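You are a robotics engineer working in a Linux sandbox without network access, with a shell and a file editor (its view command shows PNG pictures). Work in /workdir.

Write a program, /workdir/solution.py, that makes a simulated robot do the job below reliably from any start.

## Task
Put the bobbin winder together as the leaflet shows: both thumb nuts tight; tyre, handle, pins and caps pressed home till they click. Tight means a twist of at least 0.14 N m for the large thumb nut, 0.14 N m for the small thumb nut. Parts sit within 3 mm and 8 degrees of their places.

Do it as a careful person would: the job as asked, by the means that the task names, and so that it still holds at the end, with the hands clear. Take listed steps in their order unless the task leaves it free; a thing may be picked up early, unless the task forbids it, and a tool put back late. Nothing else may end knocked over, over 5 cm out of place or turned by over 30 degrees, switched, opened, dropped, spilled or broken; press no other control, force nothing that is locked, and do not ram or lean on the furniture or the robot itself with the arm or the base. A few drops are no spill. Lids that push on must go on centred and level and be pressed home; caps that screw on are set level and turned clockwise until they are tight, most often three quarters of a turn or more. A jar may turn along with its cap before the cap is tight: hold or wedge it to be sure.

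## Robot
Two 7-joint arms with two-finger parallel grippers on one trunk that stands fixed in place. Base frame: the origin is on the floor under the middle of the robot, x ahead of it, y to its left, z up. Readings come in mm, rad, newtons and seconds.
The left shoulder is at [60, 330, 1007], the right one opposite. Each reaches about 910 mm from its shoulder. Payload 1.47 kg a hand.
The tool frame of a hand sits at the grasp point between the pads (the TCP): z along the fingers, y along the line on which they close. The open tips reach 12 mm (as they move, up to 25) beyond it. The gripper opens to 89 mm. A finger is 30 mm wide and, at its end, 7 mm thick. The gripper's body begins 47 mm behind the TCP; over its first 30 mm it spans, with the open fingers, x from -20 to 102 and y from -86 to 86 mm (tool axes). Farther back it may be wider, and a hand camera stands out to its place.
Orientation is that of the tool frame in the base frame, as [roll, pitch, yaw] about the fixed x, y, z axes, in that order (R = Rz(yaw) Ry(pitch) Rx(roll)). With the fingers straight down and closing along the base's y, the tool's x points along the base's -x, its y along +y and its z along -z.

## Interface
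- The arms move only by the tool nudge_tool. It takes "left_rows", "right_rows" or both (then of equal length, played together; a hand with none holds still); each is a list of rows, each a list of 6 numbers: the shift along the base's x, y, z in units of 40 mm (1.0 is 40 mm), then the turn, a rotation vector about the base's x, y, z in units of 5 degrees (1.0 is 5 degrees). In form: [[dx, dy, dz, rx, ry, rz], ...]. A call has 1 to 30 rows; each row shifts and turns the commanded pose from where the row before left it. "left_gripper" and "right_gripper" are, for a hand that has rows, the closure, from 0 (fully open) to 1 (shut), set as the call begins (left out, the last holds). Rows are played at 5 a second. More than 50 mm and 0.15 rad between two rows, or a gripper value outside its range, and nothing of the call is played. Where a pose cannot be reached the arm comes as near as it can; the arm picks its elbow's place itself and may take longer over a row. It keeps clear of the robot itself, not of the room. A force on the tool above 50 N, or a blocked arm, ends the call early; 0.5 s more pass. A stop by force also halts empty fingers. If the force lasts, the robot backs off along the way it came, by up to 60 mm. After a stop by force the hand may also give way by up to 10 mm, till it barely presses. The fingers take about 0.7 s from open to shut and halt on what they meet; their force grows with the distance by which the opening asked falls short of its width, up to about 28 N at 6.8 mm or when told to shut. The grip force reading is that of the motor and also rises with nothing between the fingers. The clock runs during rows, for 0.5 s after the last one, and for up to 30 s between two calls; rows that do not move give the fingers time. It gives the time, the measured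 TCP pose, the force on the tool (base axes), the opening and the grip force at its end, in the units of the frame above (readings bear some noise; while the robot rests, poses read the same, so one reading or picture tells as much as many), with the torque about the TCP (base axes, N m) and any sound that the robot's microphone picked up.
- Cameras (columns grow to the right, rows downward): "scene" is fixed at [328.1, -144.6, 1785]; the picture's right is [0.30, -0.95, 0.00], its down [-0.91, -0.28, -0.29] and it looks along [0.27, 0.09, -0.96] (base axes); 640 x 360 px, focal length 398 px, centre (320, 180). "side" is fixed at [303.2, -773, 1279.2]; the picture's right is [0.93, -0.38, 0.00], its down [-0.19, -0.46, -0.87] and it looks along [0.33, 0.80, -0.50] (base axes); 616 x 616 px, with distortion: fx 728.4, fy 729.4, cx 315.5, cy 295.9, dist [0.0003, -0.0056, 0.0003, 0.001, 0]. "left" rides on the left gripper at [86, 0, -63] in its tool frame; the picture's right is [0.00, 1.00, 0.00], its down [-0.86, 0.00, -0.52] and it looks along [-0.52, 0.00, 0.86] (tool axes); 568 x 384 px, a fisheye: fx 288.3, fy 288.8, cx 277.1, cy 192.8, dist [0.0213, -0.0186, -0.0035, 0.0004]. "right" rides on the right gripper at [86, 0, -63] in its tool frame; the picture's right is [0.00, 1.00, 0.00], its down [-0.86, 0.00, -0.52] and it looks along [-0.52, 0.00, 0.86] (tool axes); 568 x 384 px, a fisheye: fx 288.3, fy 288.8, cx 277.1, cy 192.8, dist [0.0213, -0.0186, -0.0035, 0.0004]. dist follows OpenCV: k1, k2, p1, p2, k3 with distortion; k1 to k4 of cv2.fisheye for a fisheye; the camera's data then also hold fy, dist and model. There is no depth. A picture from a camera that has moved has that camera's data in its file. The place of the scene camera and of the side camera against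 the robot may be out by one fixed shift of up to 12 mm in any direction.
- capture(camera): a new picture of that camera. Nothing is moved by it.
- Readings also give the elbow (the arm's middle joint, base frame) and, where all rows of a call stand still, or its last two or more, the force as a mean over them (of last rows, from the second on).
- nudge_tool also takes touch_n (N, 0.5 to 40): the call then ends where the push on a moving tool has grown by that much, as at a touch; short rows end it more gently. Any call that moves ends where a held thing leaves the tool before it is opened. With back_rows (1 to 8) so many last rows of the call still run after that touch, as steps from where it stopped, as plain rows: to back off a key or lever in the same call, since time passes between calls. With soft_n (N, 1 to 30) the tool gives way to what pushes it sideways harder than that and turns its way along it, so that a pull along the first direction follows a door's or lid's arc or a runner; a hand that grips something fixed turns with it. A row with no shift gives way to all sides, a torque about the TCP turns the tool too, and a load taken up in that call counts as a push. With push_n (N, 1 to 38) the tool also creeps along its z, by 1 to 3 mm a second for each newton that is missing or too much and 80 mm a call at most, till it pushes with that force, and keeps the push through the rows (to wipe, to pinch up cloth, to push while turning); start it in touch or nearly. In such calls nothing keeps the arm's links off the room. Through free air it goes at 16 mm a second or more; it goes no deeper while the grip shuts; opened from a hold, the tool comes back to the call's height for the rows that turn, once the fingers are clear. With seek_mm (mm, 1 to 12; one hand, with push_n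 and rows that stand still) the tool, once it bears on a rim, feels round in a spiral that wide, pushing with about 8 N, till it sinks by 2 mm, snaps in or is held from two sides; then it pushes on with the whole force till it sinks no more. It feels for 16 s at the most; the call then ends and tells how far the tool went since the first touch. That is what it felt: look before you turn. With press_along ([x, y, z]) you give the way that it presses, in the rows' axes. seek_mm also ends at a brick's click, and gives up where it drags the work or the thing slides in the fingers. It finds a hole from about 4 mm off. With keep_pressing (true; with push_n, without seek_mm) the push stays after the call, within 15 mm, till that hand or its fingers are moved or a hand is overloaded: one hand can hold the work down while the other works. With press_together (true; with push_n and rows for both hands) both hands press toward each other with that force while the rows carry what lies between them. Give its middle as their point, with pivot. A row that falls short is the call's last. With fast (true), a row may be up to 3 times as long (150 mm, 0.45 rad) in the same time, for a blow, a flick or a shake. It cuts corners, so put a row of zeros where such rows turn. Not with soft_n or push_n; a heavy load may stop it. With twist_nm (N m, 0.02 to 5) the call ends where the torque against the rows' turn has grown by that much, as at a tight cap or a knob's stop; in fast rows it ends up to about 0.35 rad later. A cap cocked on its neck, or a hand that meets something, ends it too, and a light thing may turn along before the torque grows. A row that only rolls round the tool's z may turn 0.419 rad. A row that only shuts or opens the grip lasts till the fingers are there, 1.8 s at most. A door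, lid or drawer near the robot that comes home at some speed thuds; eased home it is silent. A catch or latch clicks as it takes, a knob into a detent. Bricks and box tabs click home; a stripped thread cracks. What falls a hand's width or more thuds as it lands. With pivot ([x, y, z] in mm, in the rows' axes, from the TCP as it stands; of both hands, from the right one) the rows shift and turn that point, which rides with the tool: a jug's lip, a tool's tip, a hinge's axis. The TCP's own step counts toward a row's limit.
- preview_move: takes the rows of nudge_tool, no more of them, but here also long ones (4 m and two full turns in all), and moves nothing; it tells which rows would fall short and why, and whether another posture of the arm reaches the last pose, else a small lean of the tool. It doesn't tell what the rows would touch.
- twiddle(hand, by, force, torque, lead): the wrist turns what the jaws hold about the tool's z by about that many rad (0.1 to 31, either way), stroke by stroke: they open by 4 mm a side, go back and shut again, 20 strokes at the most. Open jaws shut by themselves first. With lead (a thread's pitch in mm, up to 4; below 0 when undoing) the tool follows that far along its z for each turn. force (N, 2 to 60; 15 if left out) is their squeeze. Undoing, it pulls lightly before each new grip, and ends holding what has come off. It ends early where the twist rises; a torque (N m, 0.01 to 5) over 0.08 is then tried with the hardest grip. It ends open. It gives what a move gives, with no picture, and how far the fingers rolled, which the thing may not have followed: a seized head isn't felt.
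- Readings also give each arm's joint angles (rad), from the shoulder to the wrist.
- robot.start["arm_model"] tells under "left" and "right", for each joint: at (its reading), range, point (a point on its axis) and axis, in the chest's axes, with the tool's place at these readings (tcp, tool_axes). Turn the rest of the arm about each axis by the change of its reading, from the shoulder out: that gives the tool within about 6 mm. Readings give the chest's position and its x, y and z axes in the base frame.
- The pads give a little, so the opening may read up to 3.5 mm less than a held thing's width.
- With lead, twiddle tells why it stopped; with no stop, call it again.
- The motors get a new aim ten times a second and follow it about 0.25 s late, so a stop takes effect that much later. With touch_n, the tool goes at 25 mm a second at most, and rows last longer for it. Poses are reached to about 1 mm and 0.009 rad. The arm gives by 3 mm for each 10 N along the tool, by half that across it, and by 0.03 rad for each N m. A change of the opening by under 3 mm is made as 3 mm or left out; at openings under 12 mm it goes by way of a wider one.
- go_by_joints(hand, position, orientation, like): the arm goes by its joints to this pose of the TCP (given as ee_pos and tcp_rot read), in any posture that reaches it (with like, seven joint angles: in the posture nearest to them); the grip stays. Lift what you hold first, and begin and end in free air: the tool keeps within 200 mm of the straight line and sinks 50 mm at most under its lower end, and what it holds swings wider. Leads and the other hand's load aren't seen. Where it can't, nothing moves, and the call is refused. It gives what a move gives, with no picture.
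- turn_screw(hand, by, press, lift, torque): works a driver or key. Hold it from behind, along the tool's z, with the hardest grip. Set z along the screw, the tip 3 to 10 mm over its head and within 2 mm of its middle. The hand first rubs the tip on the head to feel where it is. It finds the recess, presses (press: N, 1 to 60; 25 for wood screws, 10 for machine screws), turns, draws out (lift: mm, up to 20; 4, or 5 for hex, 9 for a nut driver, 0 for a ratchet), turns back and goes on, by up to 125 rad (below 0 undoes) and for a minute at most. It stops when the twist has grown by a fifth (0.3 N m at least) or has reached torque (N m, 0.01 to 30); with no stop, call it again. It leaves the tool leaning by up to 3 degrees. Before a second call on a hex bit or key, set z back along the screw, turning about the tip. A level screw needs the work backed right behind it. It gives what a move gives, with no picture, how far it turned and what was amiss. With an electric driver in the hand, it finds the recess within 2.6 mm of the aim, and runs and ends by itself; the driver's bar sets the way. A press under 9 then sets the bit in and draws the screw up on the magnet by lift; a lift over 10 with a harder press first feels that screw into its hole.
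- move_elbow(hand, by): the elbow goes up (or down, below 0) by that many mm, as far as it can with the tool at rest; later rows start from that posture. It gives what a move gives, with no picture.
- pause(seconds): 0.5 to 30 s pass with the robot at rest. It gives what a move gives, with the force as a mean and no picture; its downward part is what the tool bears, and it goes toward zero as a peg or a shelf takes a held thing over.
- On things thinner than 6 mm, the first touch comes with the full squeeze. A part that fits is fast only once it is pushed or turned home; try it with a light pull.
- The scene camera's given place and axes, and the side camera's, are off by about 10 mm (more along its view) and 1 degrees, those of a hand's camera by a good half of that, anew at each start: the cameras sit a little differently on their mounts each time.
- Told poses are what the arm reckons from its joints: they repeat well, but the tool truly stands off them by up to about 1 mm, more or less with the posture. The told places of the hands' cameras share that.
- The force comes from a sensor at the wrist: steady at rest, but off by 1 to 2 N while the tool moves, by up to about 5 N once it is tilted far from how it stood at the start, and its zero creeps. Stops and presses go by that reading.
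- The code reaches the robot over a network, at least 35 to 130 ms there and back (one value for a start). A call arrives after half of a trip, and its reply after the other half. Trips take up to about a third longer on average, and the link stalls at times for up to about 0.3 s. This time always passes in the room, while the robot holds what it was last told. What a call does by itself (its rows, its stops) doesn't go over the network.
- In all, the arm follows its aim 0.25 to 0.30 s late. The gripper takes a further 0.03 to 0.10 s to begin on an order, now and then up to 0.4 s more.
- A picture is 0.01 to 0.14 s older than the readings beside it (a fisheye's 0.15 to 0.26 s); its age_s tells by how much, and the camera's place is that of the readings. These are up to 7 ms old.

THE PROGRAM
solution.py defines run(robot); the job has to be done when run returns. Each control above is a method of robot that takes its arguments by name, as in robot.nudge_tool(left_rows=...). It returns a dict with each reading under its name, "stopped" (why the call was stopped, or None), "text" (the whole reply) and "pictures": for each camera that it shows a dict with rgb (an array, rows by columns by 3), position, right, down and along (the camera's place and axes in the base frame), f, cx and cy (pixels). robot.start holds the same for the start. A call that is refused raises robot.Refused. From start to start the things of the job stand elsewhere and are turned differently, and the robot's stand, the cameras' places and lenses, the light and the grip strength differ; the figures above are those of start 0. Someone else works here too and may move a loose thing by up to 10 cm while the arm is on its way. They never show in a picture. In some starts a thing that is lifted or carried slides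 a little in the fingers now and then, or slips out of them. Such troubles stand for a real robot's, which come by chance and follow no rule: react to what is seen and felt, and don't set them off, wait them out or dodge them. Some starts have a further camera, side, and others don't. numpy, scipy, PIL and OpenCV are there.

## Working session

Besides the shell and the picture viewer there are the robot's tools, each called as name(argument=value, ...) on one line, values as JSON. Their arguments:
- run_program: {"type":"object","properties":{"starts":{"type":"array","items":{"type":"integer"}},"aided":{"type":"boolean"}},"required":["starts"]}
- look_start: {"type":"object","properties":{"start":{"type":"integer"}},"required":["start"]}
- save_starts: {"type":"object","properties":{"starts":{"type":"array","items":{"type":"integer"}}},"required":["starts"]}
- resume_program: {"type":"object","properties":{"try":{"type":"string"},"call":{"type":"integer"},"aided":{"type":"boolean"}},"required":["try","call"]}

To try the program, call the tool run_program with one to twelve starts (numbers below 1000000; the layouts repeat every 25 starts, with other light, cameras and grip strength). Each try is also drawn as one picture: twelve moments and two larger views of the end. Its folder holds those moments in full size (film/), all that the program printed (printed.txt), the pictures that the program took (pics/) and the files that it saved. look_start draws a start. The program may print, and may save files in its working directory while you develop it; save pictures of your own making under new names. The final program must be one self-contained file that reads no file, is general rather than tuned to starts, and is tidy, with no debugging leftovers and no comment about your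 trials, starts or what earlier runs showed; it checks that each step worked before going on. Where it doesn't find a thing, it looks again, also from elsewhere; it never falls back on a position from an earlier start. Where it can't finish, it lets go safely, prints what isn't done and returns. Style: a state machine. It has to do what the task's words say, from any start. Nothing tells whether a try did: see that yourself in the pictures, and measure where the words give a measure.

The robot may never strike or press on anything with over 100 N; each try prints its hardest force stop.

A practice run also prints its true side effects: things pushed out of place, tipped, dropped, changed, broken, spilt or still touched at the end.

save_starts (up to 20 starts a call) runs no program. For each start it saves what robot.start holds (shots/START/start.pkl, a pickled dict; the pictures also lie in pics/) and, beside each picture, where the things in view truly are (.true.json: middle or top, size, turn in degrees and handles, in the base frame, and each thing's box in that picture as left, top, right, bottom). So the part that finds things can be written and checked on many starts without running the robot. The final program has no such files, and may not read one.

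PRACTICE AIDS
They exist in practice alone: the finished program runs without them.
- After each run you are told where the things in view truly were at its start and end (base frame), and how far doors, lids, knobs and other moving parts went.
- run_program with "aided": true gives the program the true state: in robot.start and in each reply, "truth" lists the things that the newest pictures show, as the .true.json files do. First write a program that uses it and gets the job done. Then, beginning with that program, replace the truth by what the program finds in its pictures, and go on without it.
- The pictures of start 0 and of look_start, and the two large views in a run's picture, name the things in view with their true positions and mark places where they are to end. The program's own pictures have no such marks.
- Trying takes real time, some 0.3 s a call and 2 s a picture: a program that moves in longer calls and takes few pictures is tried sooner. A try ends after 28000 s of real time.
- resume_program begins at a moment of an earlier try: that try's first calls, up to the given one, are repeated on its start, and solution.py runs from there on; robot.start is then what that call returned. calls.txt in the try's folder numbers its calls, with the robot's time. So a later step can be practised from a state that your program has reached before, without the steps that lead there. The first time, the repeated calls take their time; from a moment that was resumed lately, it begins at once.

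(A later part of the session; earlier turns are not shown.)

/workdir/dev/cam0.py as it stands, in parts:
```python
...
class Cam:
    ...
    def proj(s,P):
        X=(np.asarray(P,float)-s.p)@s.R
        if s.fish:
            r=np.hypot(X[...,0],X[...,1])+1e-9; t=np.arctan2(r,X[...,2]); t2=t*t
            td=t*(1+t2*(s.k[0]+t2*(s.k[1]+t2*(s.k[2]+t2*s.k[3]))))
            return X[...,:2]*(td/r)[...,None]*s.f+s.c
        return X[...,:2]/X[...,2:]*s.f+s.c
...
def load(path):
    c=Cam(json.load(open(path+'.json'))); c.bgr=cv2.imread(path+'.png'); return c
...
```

View /tmp/a.png

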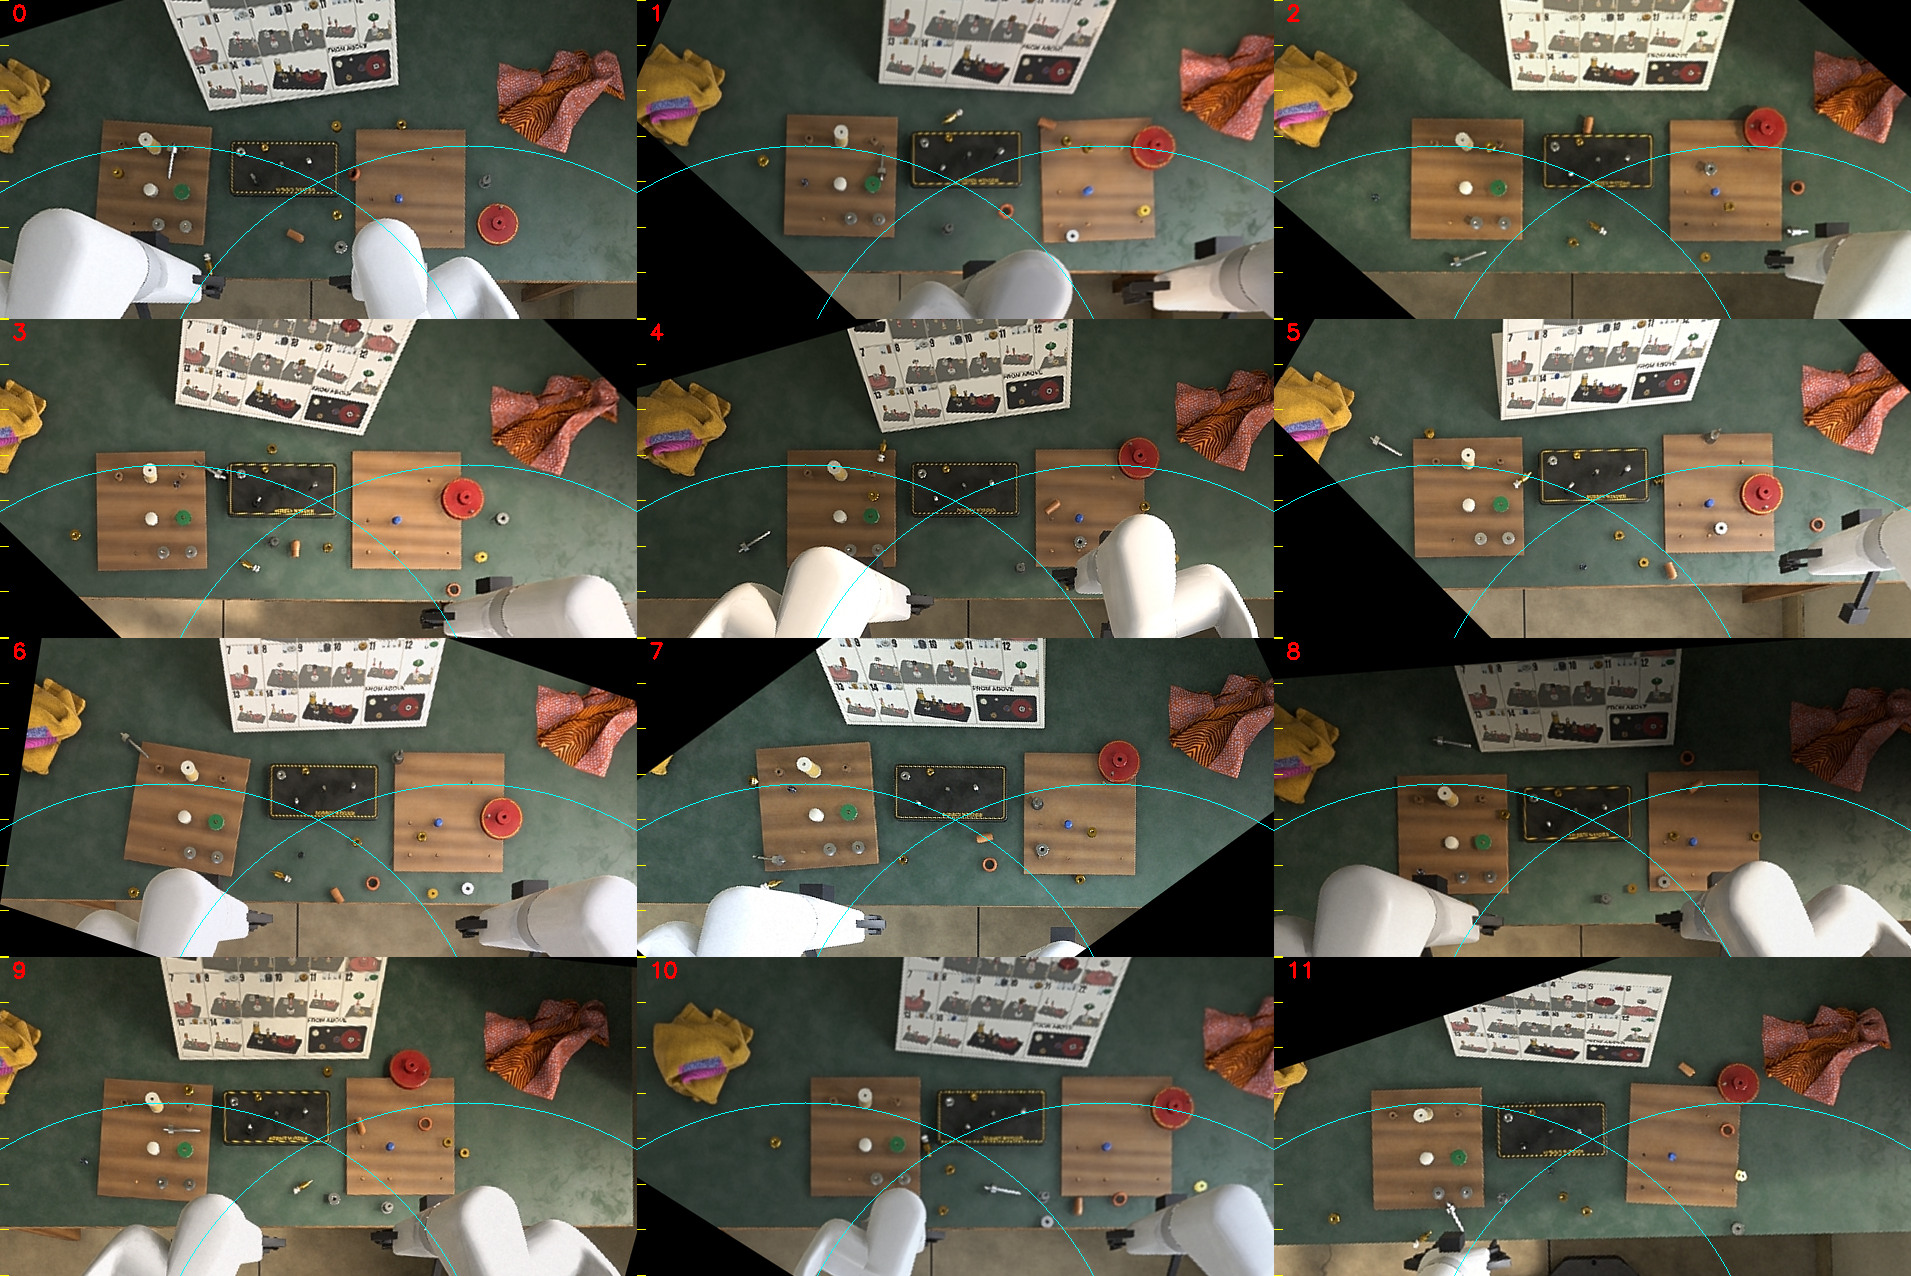

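```bash
cd /workdir; cat > dev/base0.py <<'E'
import numpy as np, pickle, time, os
from scipy.spatial.transform import Rotation as Rot
np.set_printoptions(precision=2,suppress=True,linewidth=200)
def RM(rpy): return Rot.from_euler('xyz', rpy).as_matrix()
def Rz(d): return Rot.from_euler('z', d, degrees=True).as_matrix()
def Ry(d): return Rot.from_euler('y', d, degrees=True).as_matrix()
def Rx(d): return Rot.from_euler('x', d, degrees=True).as_matrix()
DOWN=np.diag([1.,-1,-1])
def ori(az,tilt,roll=0): return Rz(az)@Ry(-tilt)@Rz(roll)@DOWN
SH={'left':np.array([60,330,1007.]),'right':np.array([60,-330,1007.])}
def reach(h,p,R):
    c=np.array(p)-246.8*R[:,2]-SH[h]; a=c@R[:,2]; r=np.linalg.norm(c-a*R[:,2])
    return np.hypot(a,r-76)
class Arm:
    def __init__(s, robot, h):
        s.r=robot; s.h=h; s.upd(robot.start); s.cp=s.p.copy(); s.cR=s.R.copy()
    def upd(s,o):
        s.o=o; s.p=np.array(o[s.h+'_ee_pos'],float); s.R=RM(o[s.h+'_tcp_rot']); s.q=np.array(o[s.h+'_joint angles']); s.F=np.array(o[s.h+'_wrist_force']); s.w=o[s.h+'_gripper_width']; s.T=np.array(o[s.h+'_torque'])
    def az(s,p): return np.degrees(np.arctan2(p[1]-SH[s.h][1],p[0]-60))
    def roll0(s):
        a=-s.q[6]*(1 if s.h=='right' else -1)
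        n=int(np.ceil(abs(a)/0.4)); w=s.R[:,2]*np.degrees(a)/n/5
        o=s.r.nudge_tool(**{s.h+'_rows':[[0,0,0]+list(w)]*n}); s.upd(o); s.cp=s.p.copy(); s.cR=s.R.copy(); print('roll0',s.q)
    def go(s,p,R=None,step=45,rstep=8,grip=None,quiet=False,**kw):
        R=s.cR if R is None else R
        if reach(s.h,p,R)>646: print('UNREACH',s.h,p,reach(s.h,p,R)); return None
        if grip is not None: kw[s.h+'_gripper']=grip
        d=np.array(p,float)-s.cp; w=Rot.from_matrix(R@s.cR.T).as_rotvec(degrees=True)
        n=max(1,int(np.ceil(max(np.linalg.norm(d)/step,np.linalg.norm(w)/rstep))))
        row=list(d/n/40)+list(w/n/5)
        while n>0:
            k=min(n,30); n-=k
            t=time.time()
            o=s.r.nudge_tool(**{s.h+'_rows':[row]*k},**kw); s.upd(o)
            if o['stopped']: print('STOP',o['stopped']); break
        s.cp=np.array(p,float); s.cR=R
        e=Rot.from_matrix(s.R@R.T).as_rotvec(degrees=True)
        if not quiet: print('go',s.h,np.round(p,1),'err',s.p-p,e,'reach %.0f'%reach(s.h,p,R),'q',s.q,'F',s.F,'w',s.w,'t',o['clock'])
        if o['stopped'] or np.linalg.norm(s.p-p)>4 or np.linalg.norm(e)>2: s.cp=s.p.copy(); s.cR=s.R.copy(); print('  resync', o['text'].split('\n')[0])
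        return o
    def cap(s): return s.r.capture(camera=s.h)
    def look(s,P,R,dist,off=(0,0)):
        al=R@np.array([-.517,0,.856]); cam=np.array(P)-al*dist
        if s.go(cam-R@np.array([86,0,-63]),R) is not None: return s.cap()
E
cat > solution.py <<'E'
import sys; sys.path.insert(0,'/workdir/dev')
from base0 import *
def run(robot):
    L=Arm(robot,'left'); R=Arm(robot,'right')
    L.go([480,330,1030]); R.go([480,-330,1030])
    L.roll0(); R.roll0()
    robot.capture(camera='side'); robot.capture(camera='scene')
    L.go([600,300,1030],ori(0,45))
    L.go([750,200,1000],ori(0,85))
    for (x,y,z) in ((900,190,990),(900,90,990),(900,0,990),(850,0,920),(850,90,920),(850,190,920),(780,190,890),(780,90,890)):
        L.go([x,y,z],ori(-10,85)); L.cap()
    L.go([650,300,1000],ori(0,45))
    R.go([650,-300,1000],ori(0,45))
    R.go([750,-200,1000],ori(0,85))
    for (x,y,z) in ((910,-90,990),(860,-90,920),(800,-60,890)):
        R.go([x,y,z],ori(10,85)); R.cap()
    R.go([650,-300,1000],ori(0,45))
    R.go([550,-250,900],ori(0,0))
    robot.capture(camera='side')
    R.go([550,-250,900],ori(0,0,65))
    robot.capture(camera='side')
    R.go([550,-250,900],ori(0,0,-25))
    robot.capture(camera='side')
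    R.go([550,-250,900],ori(0,0,-25),grip=0.75); robot.pause(seconds=1)
    robot.capture(camera='side');R.cap()
    R.go([550,-250,900],ori(0,0,65))
    robot.capture(camera='side')
E
```

```text
(no output)
```

run_program(starts=[0])

```text
start 0: the program ran to its end; ended at 55 s after 46 calls; force stops 0; side effects: none; picture: runs/003_start0/film.png
truly, at the start (base frame, mm): brass spacer middle [837.0, -165.0, 745.0], turned 104.0 degrees; brass spacer middle [639.0, -25.0, 745.0], turned 78.0 degrees; bobbin spindle middle [713.0, -350.0, 761.0], turned -34.0 degrees; brass bobbin middle [832.0, -23.0, 746.0], turned -97.0 degrees; drive wheel middle [619.0, -377.0, 753.0], turned -7.0 degrees; tension disc middle [607.0, 302.0, 758.0], turned -94.0 degrees; tension disc middle [611.0, 362.0, 758.0], turned -94.0 degrees; tension spring middle [532.0, 410.0, 746.0], turned -57.0 degrees; felt pad middle [683.0, 312.0, 758.0], turned -94.0 degrees; cotton spool middle [782.0, 376.0, 769.0], turned -94.0 degrees; rubber tyre middle [728.0, -62.0, 751.0], turned 151.0 degrees; bobbin cap middle [672.0, -160.0, 755.0], turned -90.0 degrees; large thumb nut middle [566.0, -35.0, 747.0], turned -174.0 degrees; crank handle middle [590.0, 64.0, 749.0], turned 62.0 degrees; small thumb nut middle [723.0, 452.0, 754.0], turned -116.0 degrees; spool pin middle [751.0, 336.0, 756.0], turned 168.0 degrees
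truly, at the end (base frame, mm): brass spacer middle [837.0, -165.0, 745.0], turned 104.0 degrees; brass spacer middle [639.0, -25.0, 745.0], turned 78.0 degrees; bobbin spindle middle [713.0, -350.0, 761.0], turned -34.0 degrees; brass bobbin middle [832.0, -23.0, 746.0], turned -97.0 degrees; drive wheel middle [619.0, -377.0, 753.0], turned -7.0 degrees; tension disc middle [607.0, 302.0, 758.0], turned -94.0 degrees; tension disc middle [611.0, 362.0, 758.0], turned -94.0 degrees; tension spring middle [532.0, 410.0, 746.0], turned -57.0 degrees; felt pad middle [683.0, 312.0, 758.0], turned -94.0 degrees; cotton spool middle [782.0, 376.0, 769.0], turned -94.0 degrees; rubber tyre middle [728.0, -62.0, 751.0], turned 151.0 degrees; bobbin cap middle [672.0, -160.0, 755.0], turned -90.0 degrees; large thumb nut middle [566.0, -35.0, 747.0], turned -174.0 degrees; crank handle middle [590.0, 64.0, 749.0], turned 62.0 degrees; small thumb nut middle [723.0, 452.0, 754.0], turned -116.0 degrees; spool pin middle [751.0, 336.0, 756.0], turned 168.0 degrees
] w 88.8 t 21.5
go left [850  90 920] err [-0.2  0.6 -0.2] [-0.09  0.1  -0.34] reach 578 q [ 0.09  0.92  0.31  1.31 -2.91  0.58  2.71] F [-0.1  0.5  0.1] w 88.8 t 22.7
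go left [850 190 920] err [  0.2 -13.3   0. ] [-0.13 -0.01  1.21] reach 563 q [ 0.18  0.82  0.03  1.43 -3.06  0.59  3.06] F [ 0.  -0.1 -0.1] w 88.8 t 24.0
  resync clock: 24.0
go left [780 190 890] err [16.7 -5.6  7.2] [0.41 0.24 1.31] reach 494 q [ 0.17  0.69  0.04  1.73 -3.06  0.76  3.06] F [0.5 0.2 0.1] w 88.8 t 25.0
  resync clock: 25.0
go left [780  90 890] err [ 0.3 -1.8  0.7] [-0.06 -0.08 -0.06] reach 513 q [ 0.24  0.74  0.15  1.69 -2.89  0.79  2.88] F [ 0.2 -0.2  0.1] w 88.8 t 26.4
go left [ 650  300 1000] err [-0.2  0.8 -0.6] [ 0.02 -0.21  0.02] reach 380 q [ 0.92  0.41 -1.19  1.8  -2.16 -0.53  2.35] F [ 0.1 -0.1 -0.1] w 88.8 t 29.6
go right [ 650 -300 1000] err [0.5 0.  0.9] [-0.23  0.08 -0.23] reach 380 q [ 0.36  0.03 -0.34  2.29 -0.28  0.05  0.3 ] F [-0.1 -0.6  0.7] w 88.8 t 31.4
go right [ 750 -200 1000] err [ 1.1 -1.4 -0.8] [-0.07 -0.2   0.31] reach 446 q [ 1.1   1.06 -1.16  2.02  0.12 -0.83  0.87] F [ 0.2 -0.4  0.5] w 88.8 t 33.9
go right [910 -90 990] err [0.3 0.2 0.4] [ 0.06 -0.02  0.23] reach 631 q [ 0.57  1.38 -0.97  0.87  0.01 -0.39  0.94] F [ 0.  -0.4  0.5] w 88.8 t 36.4
go right [860 -90 920] err [ 0.2  0.1 -0.3] [ 0.07 -0.02  0.23] reach 588 q [ 0.8   1.46 -1.08  1.25  0.2  -0.61  0.94] F [0.1 0.  0.9] w 88.8 t 38.2
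go right [800 -60 890] err [ 0.6  0.1 -0.2] [ 0.05 -0.02  0.17] reach 541 q [ 1.02  1.46 -1.06  1.51  0.34 -0.7   0.89] F [0.  0.1 0.9] w 88.8 t 39.3
go right [ 650 -300 1000] err [ 0.3 -0.5 -0.1] [ 0.19 -0.09  0.07] reach 380 q [ 0.1   0.03 -0.08  2.29 -0.26  0.04  0.27] F [ 0.  -0.3  0.8] w 88.8 t 41.7
go right [ 550 -250  900] err [ 0.7  0.5 -0.6] [ 0.32 -0.29  0.12] reach 443 q [0.16 0.16 0.   2.05 0.01 0.93 0.15] F [ 0.4 -0.3  0.4] w 88.8 t 43.5
go right [ 550 -250  900] err [ 0.9  0.3 -0.3] [0.35 0.07 0.09] reach 443 q [ 0.07  0.17  0.09  2.04 -0.01  0.94 -0.97] F [ 0.2 -0.1  0.7] w 88.8 t 45.9
go right [ 550 -250  900] err [ 0.8  0.2 -0.7] [ 0.24 -0.37 -0.27] reach 443 q [ 0.18  0.16 -0.02  2.05  0.01  0.93  0.59] F [ 0.  -0.3  0.6] w 88.8 t 49.0
go right [ 550 -250  900] err [ 0.8  0.  -0.6] [ 0.24 -0.37 -0.15] reach 443 q [ 0.18  0.16 -0.02  2.05  0.01  0.93  0.59] F [ 0.1 -0.4  0.5] w 22.0 t 50.4
go right [ 550 -250  900] err [ 0.8  0.8 -0.3] [ 0.35  0.07 -0.03] reach 443 q [ 0.07  0.17  0.1   2.04 -0.01  0.94 -0.96] F [0.1 0.1 0.4] w 22.0 t 55.0
```

```bash
cd /workdir; cat > dev/mont.py <<'E'
import sys,glob,cv2,numpy as np
def mont(files,cols,out='/tmp/a.png',scale=1,rot=False):
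    ims=[]
    for f in files:
        im=cv2.imread(f) if isinstance(f,str) else f
        if rot: im=im[::-1,::-1].copy()
        if scale!=1: im=cv2.resize(im,None,fx=scale,fy=scale,interpolation=cv2.INTER_CUBIC if scale>1 else cv2.INTER_AREA)
        if isinstance(f,str): cv2.putText(im,f.split('/')[-1][:-4],(4,14),0,0.45,(0,255,255),1)
        ims.append(im)
    h=max(i.shape[0] for i in ims); w=max(i.shape[1] for i in ims)
    W=np.zeros((h*((len(ims)+cols-1)//cols),w*cols,3),np.uint8)
    for k,i in enumerate(ims): W[(k//cols)*h:(k//cols)*h+i.shape[0],(k%cols)*w:(k%cols)*w+i.shape[1]]=i
    cv2.imwrite(out,W)
if __name__=='__main__':
    mont(sys.argv[3:],int(sys.argv[1]),scale=float(sys.argv[2]))
E
ls runs/003_start0/pics/*.png | tr '\n' ' '; python3 - <<'E'
import sys; sys.path.insert(0,'/workdir/dev')
from cam0 import *; from mont import mont; import glob
fs=sorted(glob.glob('/workdir/runs/003_start0/pics/*left.png'))[1:]+sorted(glob.glob('/workdir/runs/003_start0/pics/*right.png'))[1:4]
mont(fs,3,scale=0.8)
mont(sorted(glob.glob('/workdir/runs/003_start0/pics/*side.png'))[2:],3,out='/tmp/b.png')
E
```

```text
runs/003_start0/pics/000_left.png runs/003_start0/pics/000_right.png runs/003_start0/pics/000_scene.png runs/003_start0/pics/000_side.png runs/003_start0/pics/006_side.png runs/003_start0/pics/007_scene.png runs/003_start0/pics/012_left.png runs/003_start0/pics/014_left.png runs/003_start0/pics/017_left.png runs/003_start0/pics/019_left.png runs/003_start0/pics/021_left.png runs/003_start0/pics/023_left.png runs/003_start0/pics/026_left.png runs/003_start0/pics/028_left.png runs/003_start0/pics/034_right.png runs/003_start0/pics/037_right.png runs/003_start0/pics/039_right.png runs/003_start0/pics/043_side.png runs/003_start0/pics/045_side.png runs/003_start0/pics/048_side.png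 runs/003_start0/pics/051_side.png runs/003_start0/pics/052_right.png runs/003_start0/pics/055_side.png 
```

View /tmp/a.png

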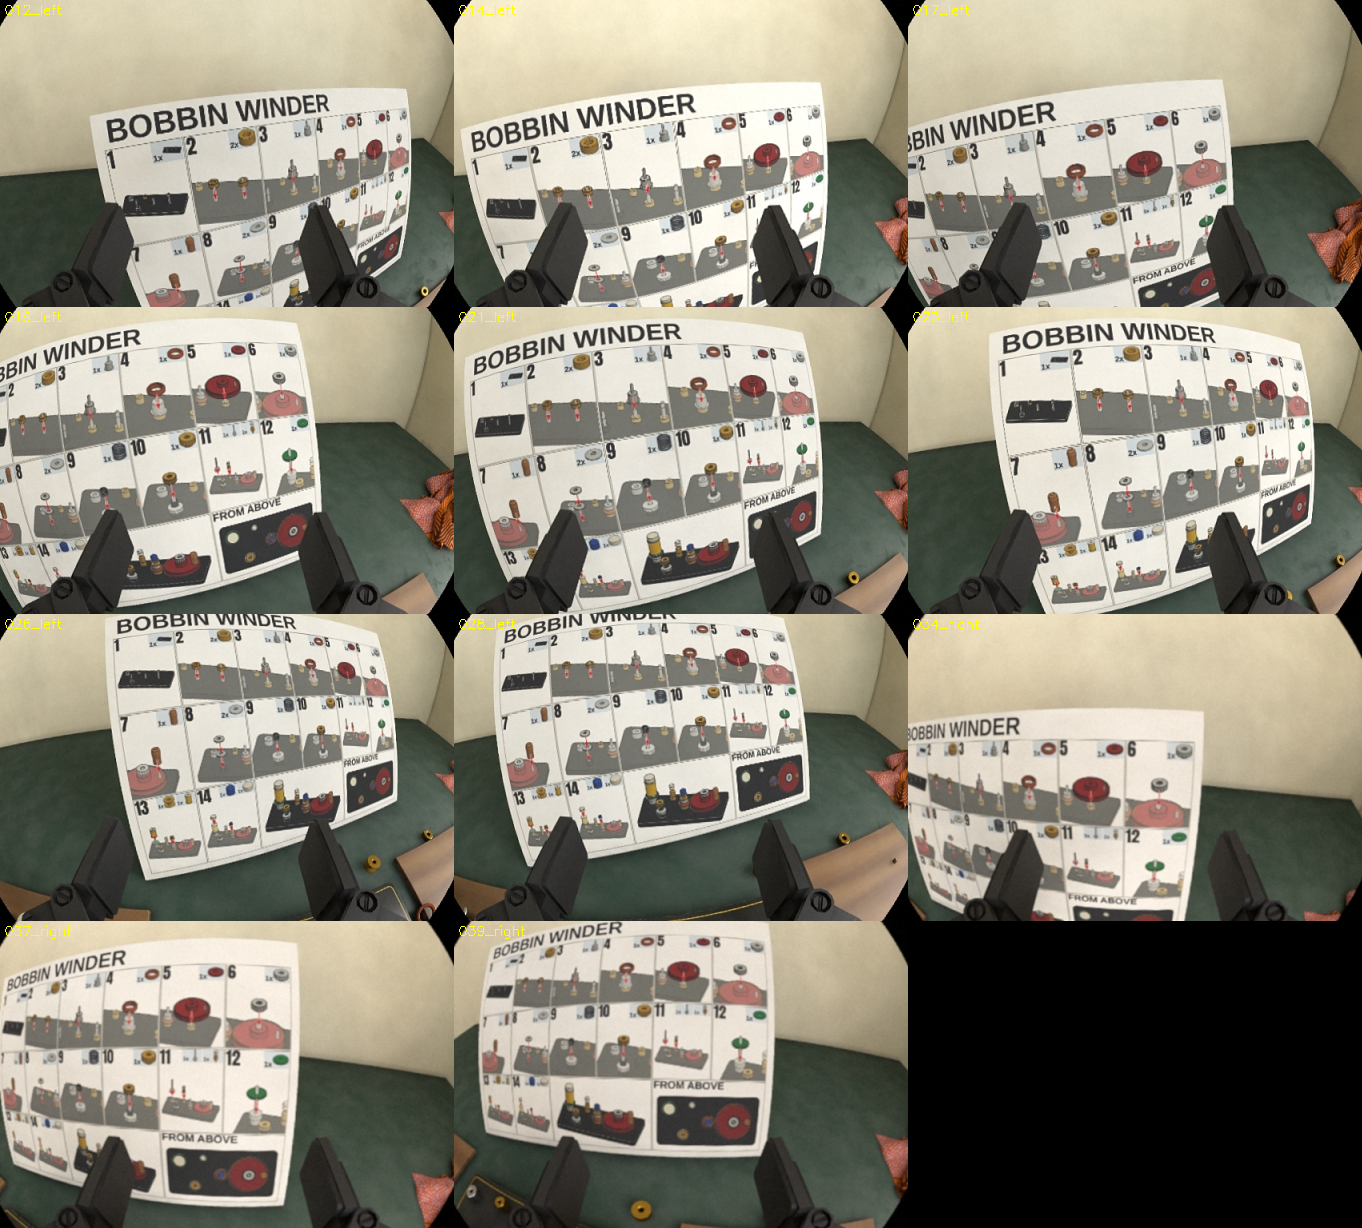

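View /tmp/b.png

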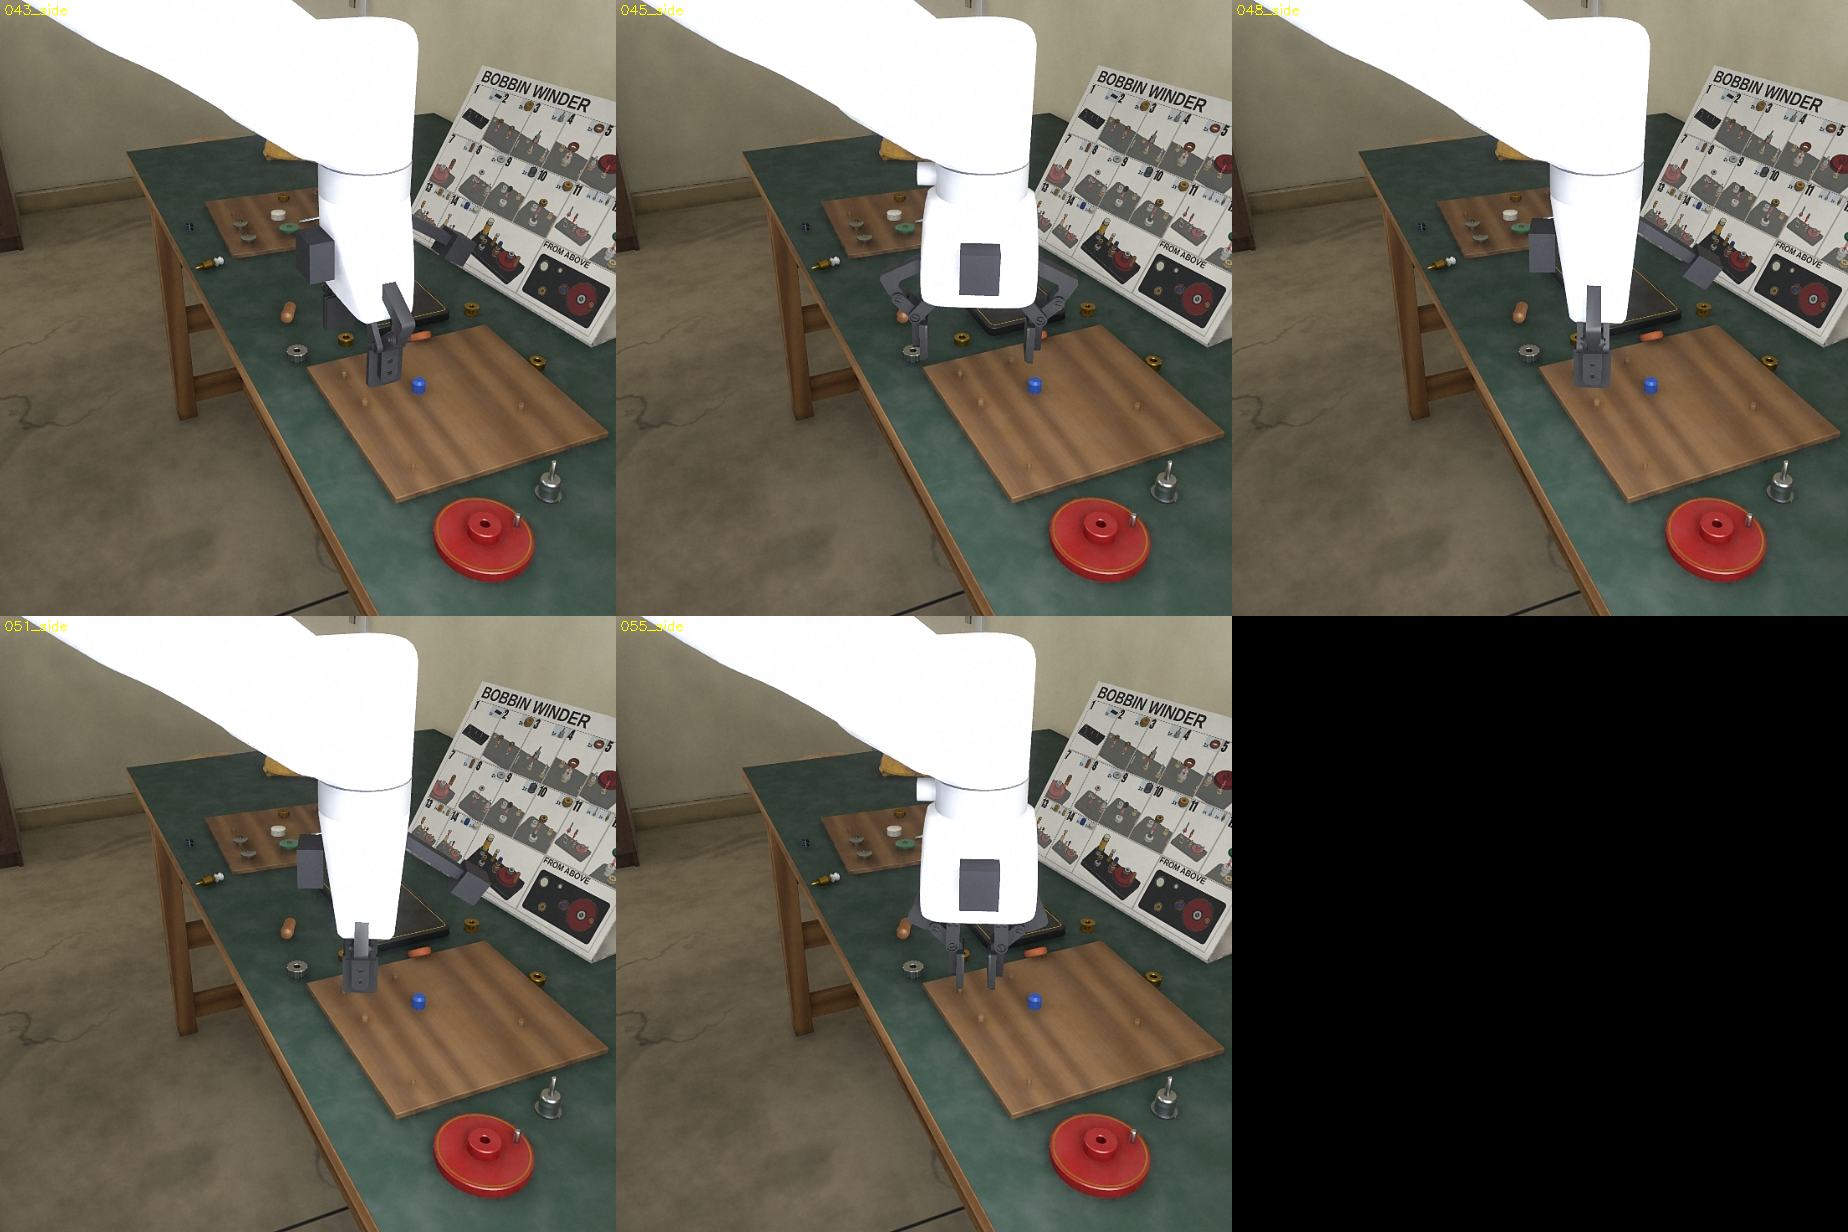

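```bash
cd /workdir; python3 - <<'E'
import cv2,numpy as np
P='runs/003_start0/pics/'
def cr(n,x0,y0,x1,y1,s): 
    return cv2.resize(cv2.imread(P+n+'.png')[y0:y1,x0:x1],None,fx=s,fy=s,interpolation=cv2.INTER_CUBIC)
a=cr('021_left',10,40,450,360,3.4)
cv2.imwrite('/tmp/a.png',a)
b=np.vstack([cr('023_left',110,150,400,370,3.0)[:, :870], cr('028_left',60,150,350,300,3.0)[:, :870]])
cv2.imwrite('/tmp/b.png',b)
E
```

```text
(no output)
```

View /tmp/a.png

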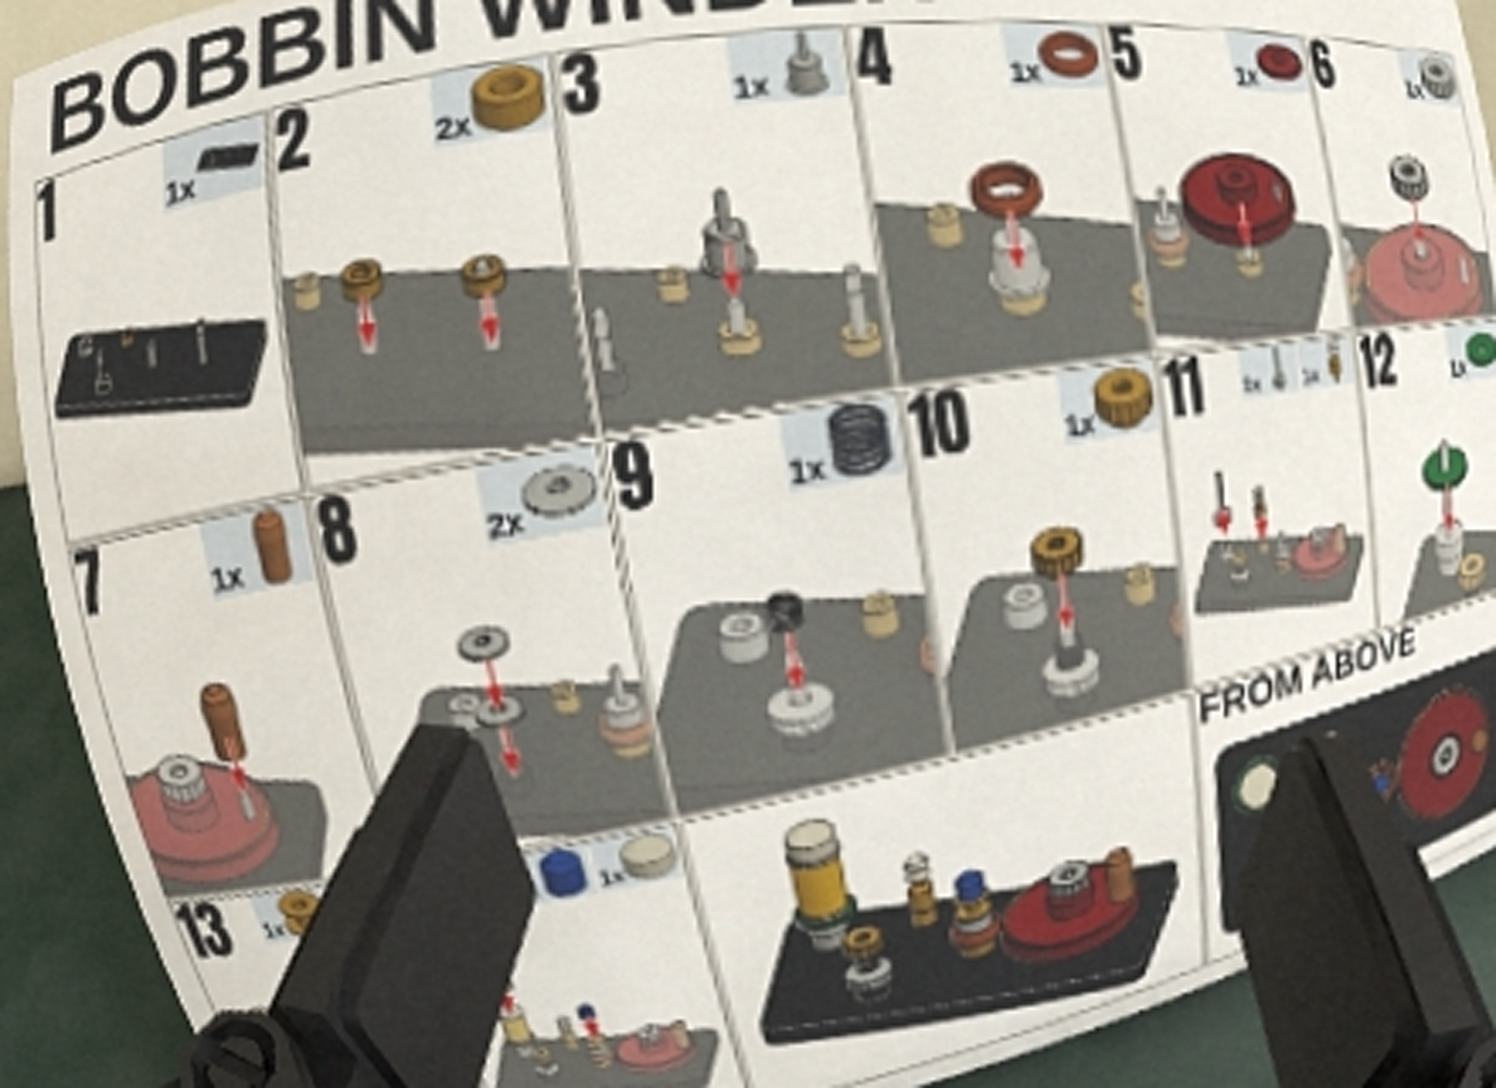

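View /tmp/b.png

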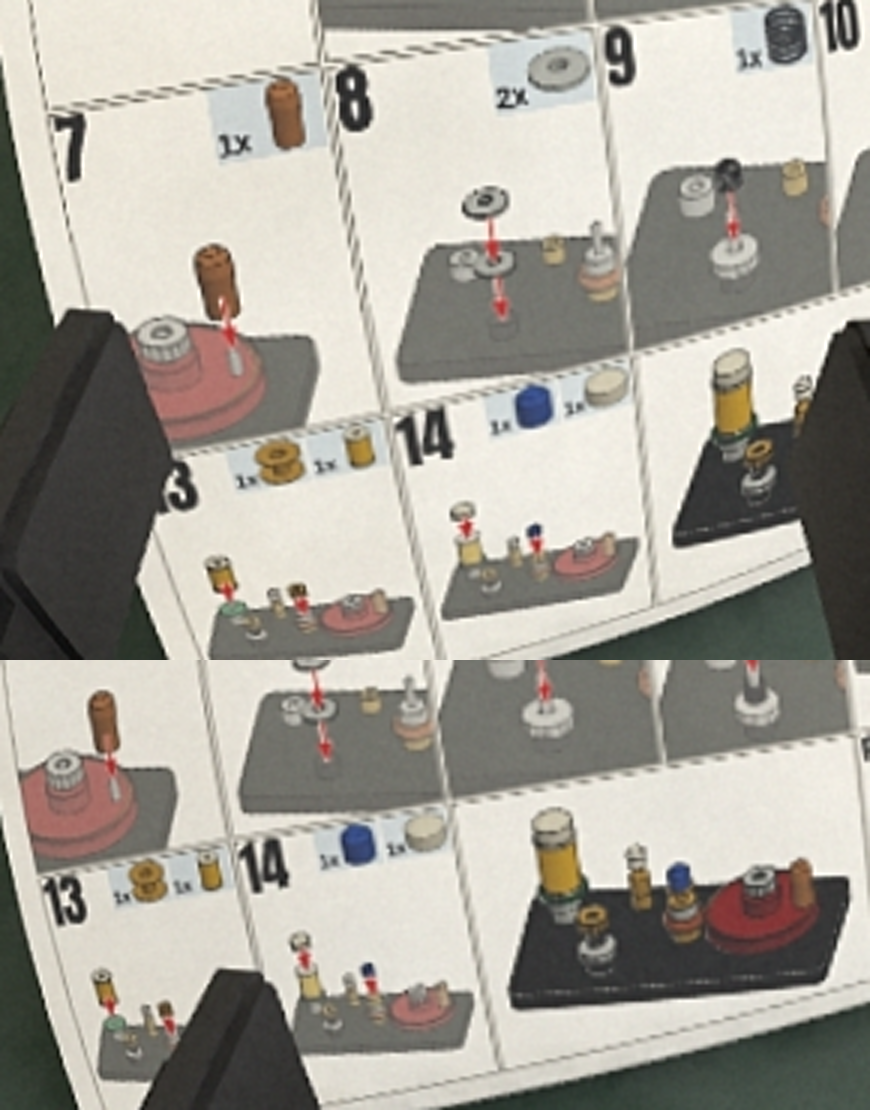

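```bash
cd /workdir; pip list 2>/dev/null | head -40; which gcc g++ cc; cat > solution.py <<'E'
import sys; sys.path.insert(0,'/workdir/dev')
from base0 import *
def run(robot):
    L=Arm(robot,'left'); R=Arm(robot,'right')
    L.go([480,330,1030]); R.go([480,-330,1030])
    L.roll0(); R.roll0()
    log=[]
    def views(A,name,P,vs):
        for (tilt,roll,dist) in vs:
            Rm=ori(A.az(P),tilt,roll)
            al=Rm@np.array([-.517,0,.856]); p=np.array(P)-al*dist-Rm@np.array([86,0,-63])
            if reach(A.h,p,Rm)>643: print('skip',name,tilt,roll); continue
            A.go(p,Rm,quiet=True); robot.pause(seconds=0.5); o=A.cap(); log.append((name,P,A.h,o['pictures'][A.h],A.o))
    V=[(0,0,135),(31,0,135),(50,0,135),(10,70,140),(10,-70,140)]
    L.go([550,300,900],ori(0,0))
    for n,P in (('guide',(512,235,748)),('spring',(532,410,746)),('disc',(611,362,758)),('felt',(683,312,758)),('scap',(685,372,755)),('snut',(723,452,754))):
        views(L,n,P,V); L.go(L.cp+[0,0,40],quiet=True)
    V2=[(a,b,c+30) for a,b,c in V]
    for n,P in (('spool',(782,376,769)),('pin',(751,336,756))):
        views(L,n,P,V2); L.go(L.cp+[0,0,40],quiet=True)
    for n,P in (('baseL',(750,160,765)),('baseR',(750,70,765))):
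        views(L,n,P,V2+[(10,140,170),(10,70,170),(10,0,250),(10,-70,170),(10,-140,170),(10,-70,250),(30,0,250)]); L.go(L.cp+[0,0,40],quiet=True)
    views(L,'handle',(590,64,749),V)
    L.go(L.cp+[0,0,60]); L.go([500,400,1000],ori(0,0))
    R.go([550,-300,900],ori(0,0))
    for n,P in (('lnut',(566,-35,747)),('spacer',(639,-25,745)),('tyre',(728,-62,751)),('bobbin',(832,-23,746)),('bcap',(672,-160,755))):
        views(R,n,P,V); R.go(R.cp+[0,0,40],quiet=True)
    for n,P in (('spindle',(713,-350,761)),('wheel',(619,-377,753))):
        views(R,n,P,V2); R.go(R.cp+[0,0,40],quiet=True)
    pickle.dump(log,open('log.pkl','wb'))
E
```

```text
which: no gcc in (/usr/local/sbin:/usr/local/bin:/usr/sbin:/usr/bin:/sbin:/bin)
which: no g++ in (/usr/local/sbin:/usr/local/bin:/usr/sbin:/usr/bin:/sbin:/bin)
which: no cc in (/usr/local/sbin:/usr/local/bin:/usr/sbin:/usr/bin:/sbin:/bin)
```

run_program(starts=[0])

```text
start 0: the program ran to its end; ended at 387 s after 319 calls; force stops 0; side effects: none; picture: runs/004_start0/film.png
truly, at the start (base frame, mm): brass spacer middle [837.0, -165.0, 745.0], turned 104.0 degrees; brass spacer middle [639.0, -25.0, 745.0], turned 78.0 degrees; bobbin spindle middle [713.0, -350.0, 761.0], turned -34.0 degrees; brass bobbin middle [832.0, -23.0, 746.0], turned -97.0 degrees; drive wheel middle [619.0, -377.0, 753.0], turned -7.0 degrees; tension disc middle [607.0, 302.0, 758.0], turned -94.0 degrees; tension disc middle [611.0, 362.0, 758.0], turned -94.0 degrees; tension spring middle [532.0, 410.0, 746.0], turned -57.0 degrees; felt pad middle [683.0, 312.0, 758.0], turned -94.0 degrees; cotton spool middle [782.0, 376.0, 769.0], turned -94.0 degrees; rubber tyre middle [728.0, -62.0, 751.0], turned 151.0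 degrees; bobbin cap middle [672.0, -160.0, 755.0], turned -90.0 degrees; large thumb nut middle [566.0, -35.0, 747.0], turned -174.0 degrees; crank handle middle [590.0, 64.0, 749.0], turned 62.0 degrees; small thumb nut middle [723.0, 452.0, 754.0], turned -116.0 degrees; spool pin middle [751.0, 336.0, 756.0], turned 168.0 degrees
truly, at the end (base frame, mm): brass spacer middle [837.0, -165.0, 745.0], turned 104.0 degrees; brass spacer middle [639.0, -25.0, 745.0], turned 78.0 degrees; bobbin spindle middle [713.0, -350.0, 761.0], turned -34.0 degrees; brass bobbin middle [832.0, -23.0, 746.0], turned -97.0 degrees; drive wheel middle [619.0, -377.0, 753.0], turned -7.0 degrees; tension disc middle [607.0, 302.0, 758.0], turned -94.0 degrees; tension disc middle [611.0, 362.0, 758.0], turned -94.0 degrees; tension spring middle [532.0, 410.0, 746.0], turned -57.0 degrees; felt pad middle [683.0, 312.0, 758.0], turned -94.0 degrees; cotton spool middle [782.0, 376.0, 769.0], turned -94.0 degrees; rubber tyre middle [728.0, -61.0, 751.0], turned 151.0 degrees; bobbin cap middle [672.0, -160.0, 755.0], turned -90.0 degrees; large thumb nut middle [567.0, -48.0, 747.0], turned 178.0 degrees; crank handle middle [590.0, 64.0, 749.0], turned 62.0 degrees; small thumb nut middle [723.0, 452.0, 754.0], turned -116.0 degrees; spool pin middle [751.0, 336.0, 756.0], turned 168.0 degrees
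go left [ 480  330 1030] err [-0.5 -0.4  0. ] [-0.07  0.11 -0.11] reach 437 q [ 0.54 -0.23 -0.49  2.07 -0.11  1.28 -3.05] F [ 0.1 -0.4  0.2] w 88.8 t 1.4
go right [ 480 -330 1030] err [-0.2 -0.3 -0.1] [ 0.13  0.   -0.  ] reach 437 q [ 0.74 -0.26 -0.66  2.07 -0.16  1.28 -3.  ] F [0.  0.  0.4] w 88.8 t 2.9
roll0 [ 0.21 -0.2  -0.2   2.07 -0.04  1.27 -0.05]
roll0 [ 0.41 -0.21 -0.38  2.07 -0.08  1.27 -0.07]
go left [550 300 900] err [0.3 0.3 1.8] [ 0.09  0.11 -0.52] reach 438 q [ 0.23  0.15 -0.17  2.06  0.03  0.94  0.03] F [-0.1  0.2  0.6] w 88.8 t 8.6
  resync clock: 45.4
  resync clock: 47.3
  resync clock: 63.3
  resync clock: 65.2
  resync clock: 66.8
  resync clock: 82.1
  resync clock: 83.9
  resync clock: 84.9
  resync clock: 97.8
  resync clock: 99.7
  resync clock: 100.4
skip spool 0 0
  resync clock: 179.8
  resync clock: 181.7
  resync clock: 183.6
skip baseR 0 0
  resync clock: 219.5
  resync clock: 221.4
skip baseR 10 0
go left [582.8  81.9 864.2] err [-0.62 -0.92  0.33] [-0.06  0.22  0.03] reach 469 q [-0.62  1.54  1.78  1.82 -1.61  1.63 -0.49] F [-0.1  0.1 -0.2] w 88.8 t 256.8
go left [ 500  400 1000] err [-1.1 -0.7 -0.2] [-0.21 -0.23 -0.  ] reach 441 q [-1.34  1.41  2.11  1.94 -1.2   1.99  0.73] F [0.  0.2 0. ] w 88.8 t 260.0
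go right [ 550 -300  900] err [ 0.5 -0.3 -0.2] [-0.26 -0.11  0.11] reach 438 q [ 0.41  0.15 -0.36  2.07  0.06  0.93  0.01] F [ 1.  -0.5  0.5] w 88.8 t 261.3
skip bobbin 0 0
  resync clock: 325.4
skip bobbin 10 70
skip bobbin 10 -70
  resync clock: 327.6
  resync clock: 385.0
  resync clock: 387.2
```

```bash
cd /workdir; cat > dev/crops.py <<'E'
import sys,pickle; sys.path.insert(0,'/workdir/dev')
from cam0 import *; from mont import mont
log=pickle.load(open('/workdir/runs/004_start0/log.pkl','rb'))
def crop(pic,P,half_mm,px=300):
    c=Cam(pic); d=np.array(P,float)-c.p; D=np.linalg.norm(d); z=d/D; x=np.cross(c.R[:,1],z); x/=np.linalg.norm(x); y=np.cross(z,x)
    g=np.linspace(-half_mm,half_mm,px); Q=np.array(P)+g[None,:,None]*x+g[:,None,None]*y
    uv=c.proj(Q).astype(np.float32)
    return cv2.remap(np.ascontiguousarray(pic['rgb'][...,::-1]),uv[...,0],uv[...,1],cv2.INTER_CUBIC)
if __name__=='__main__':
  for out,names in (('/tmp/a.png',dict(guide=35,spring=22,disc=25,felt=28,scap=28,snut=24)),('/tmp/b.png',dict(spool=36,pin=50,handle=30,lnut=25,spacer=22,tyre=26)),('/tmp/c.png',dict(bobbin=22,bcap=22,spindle=32,wheel=55))):
    ims=[]
    for n,h in names.items():
        r=[crop(e[3],e[1],h,260) for e in log if e[0]==n]
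        ims+=r+[np.zeros((260,260,3),np.uint8)]*(5-len(r))
    mont(ims,5,out)
E
python3 dev/crops.py; python3 -c "
import pkgutil; print([m.name for m in pkgutil.iter_modules() if 'site-packages' in str(m.module_finder)])"
```

```text
['OpenGL', 'PIL', 'absl', 'etils', 'fsspec', 'glfw', 'importlib_resources', 'mujoco', 'numpy', 'scipy', 'typing_extensions', 'zipp']
```

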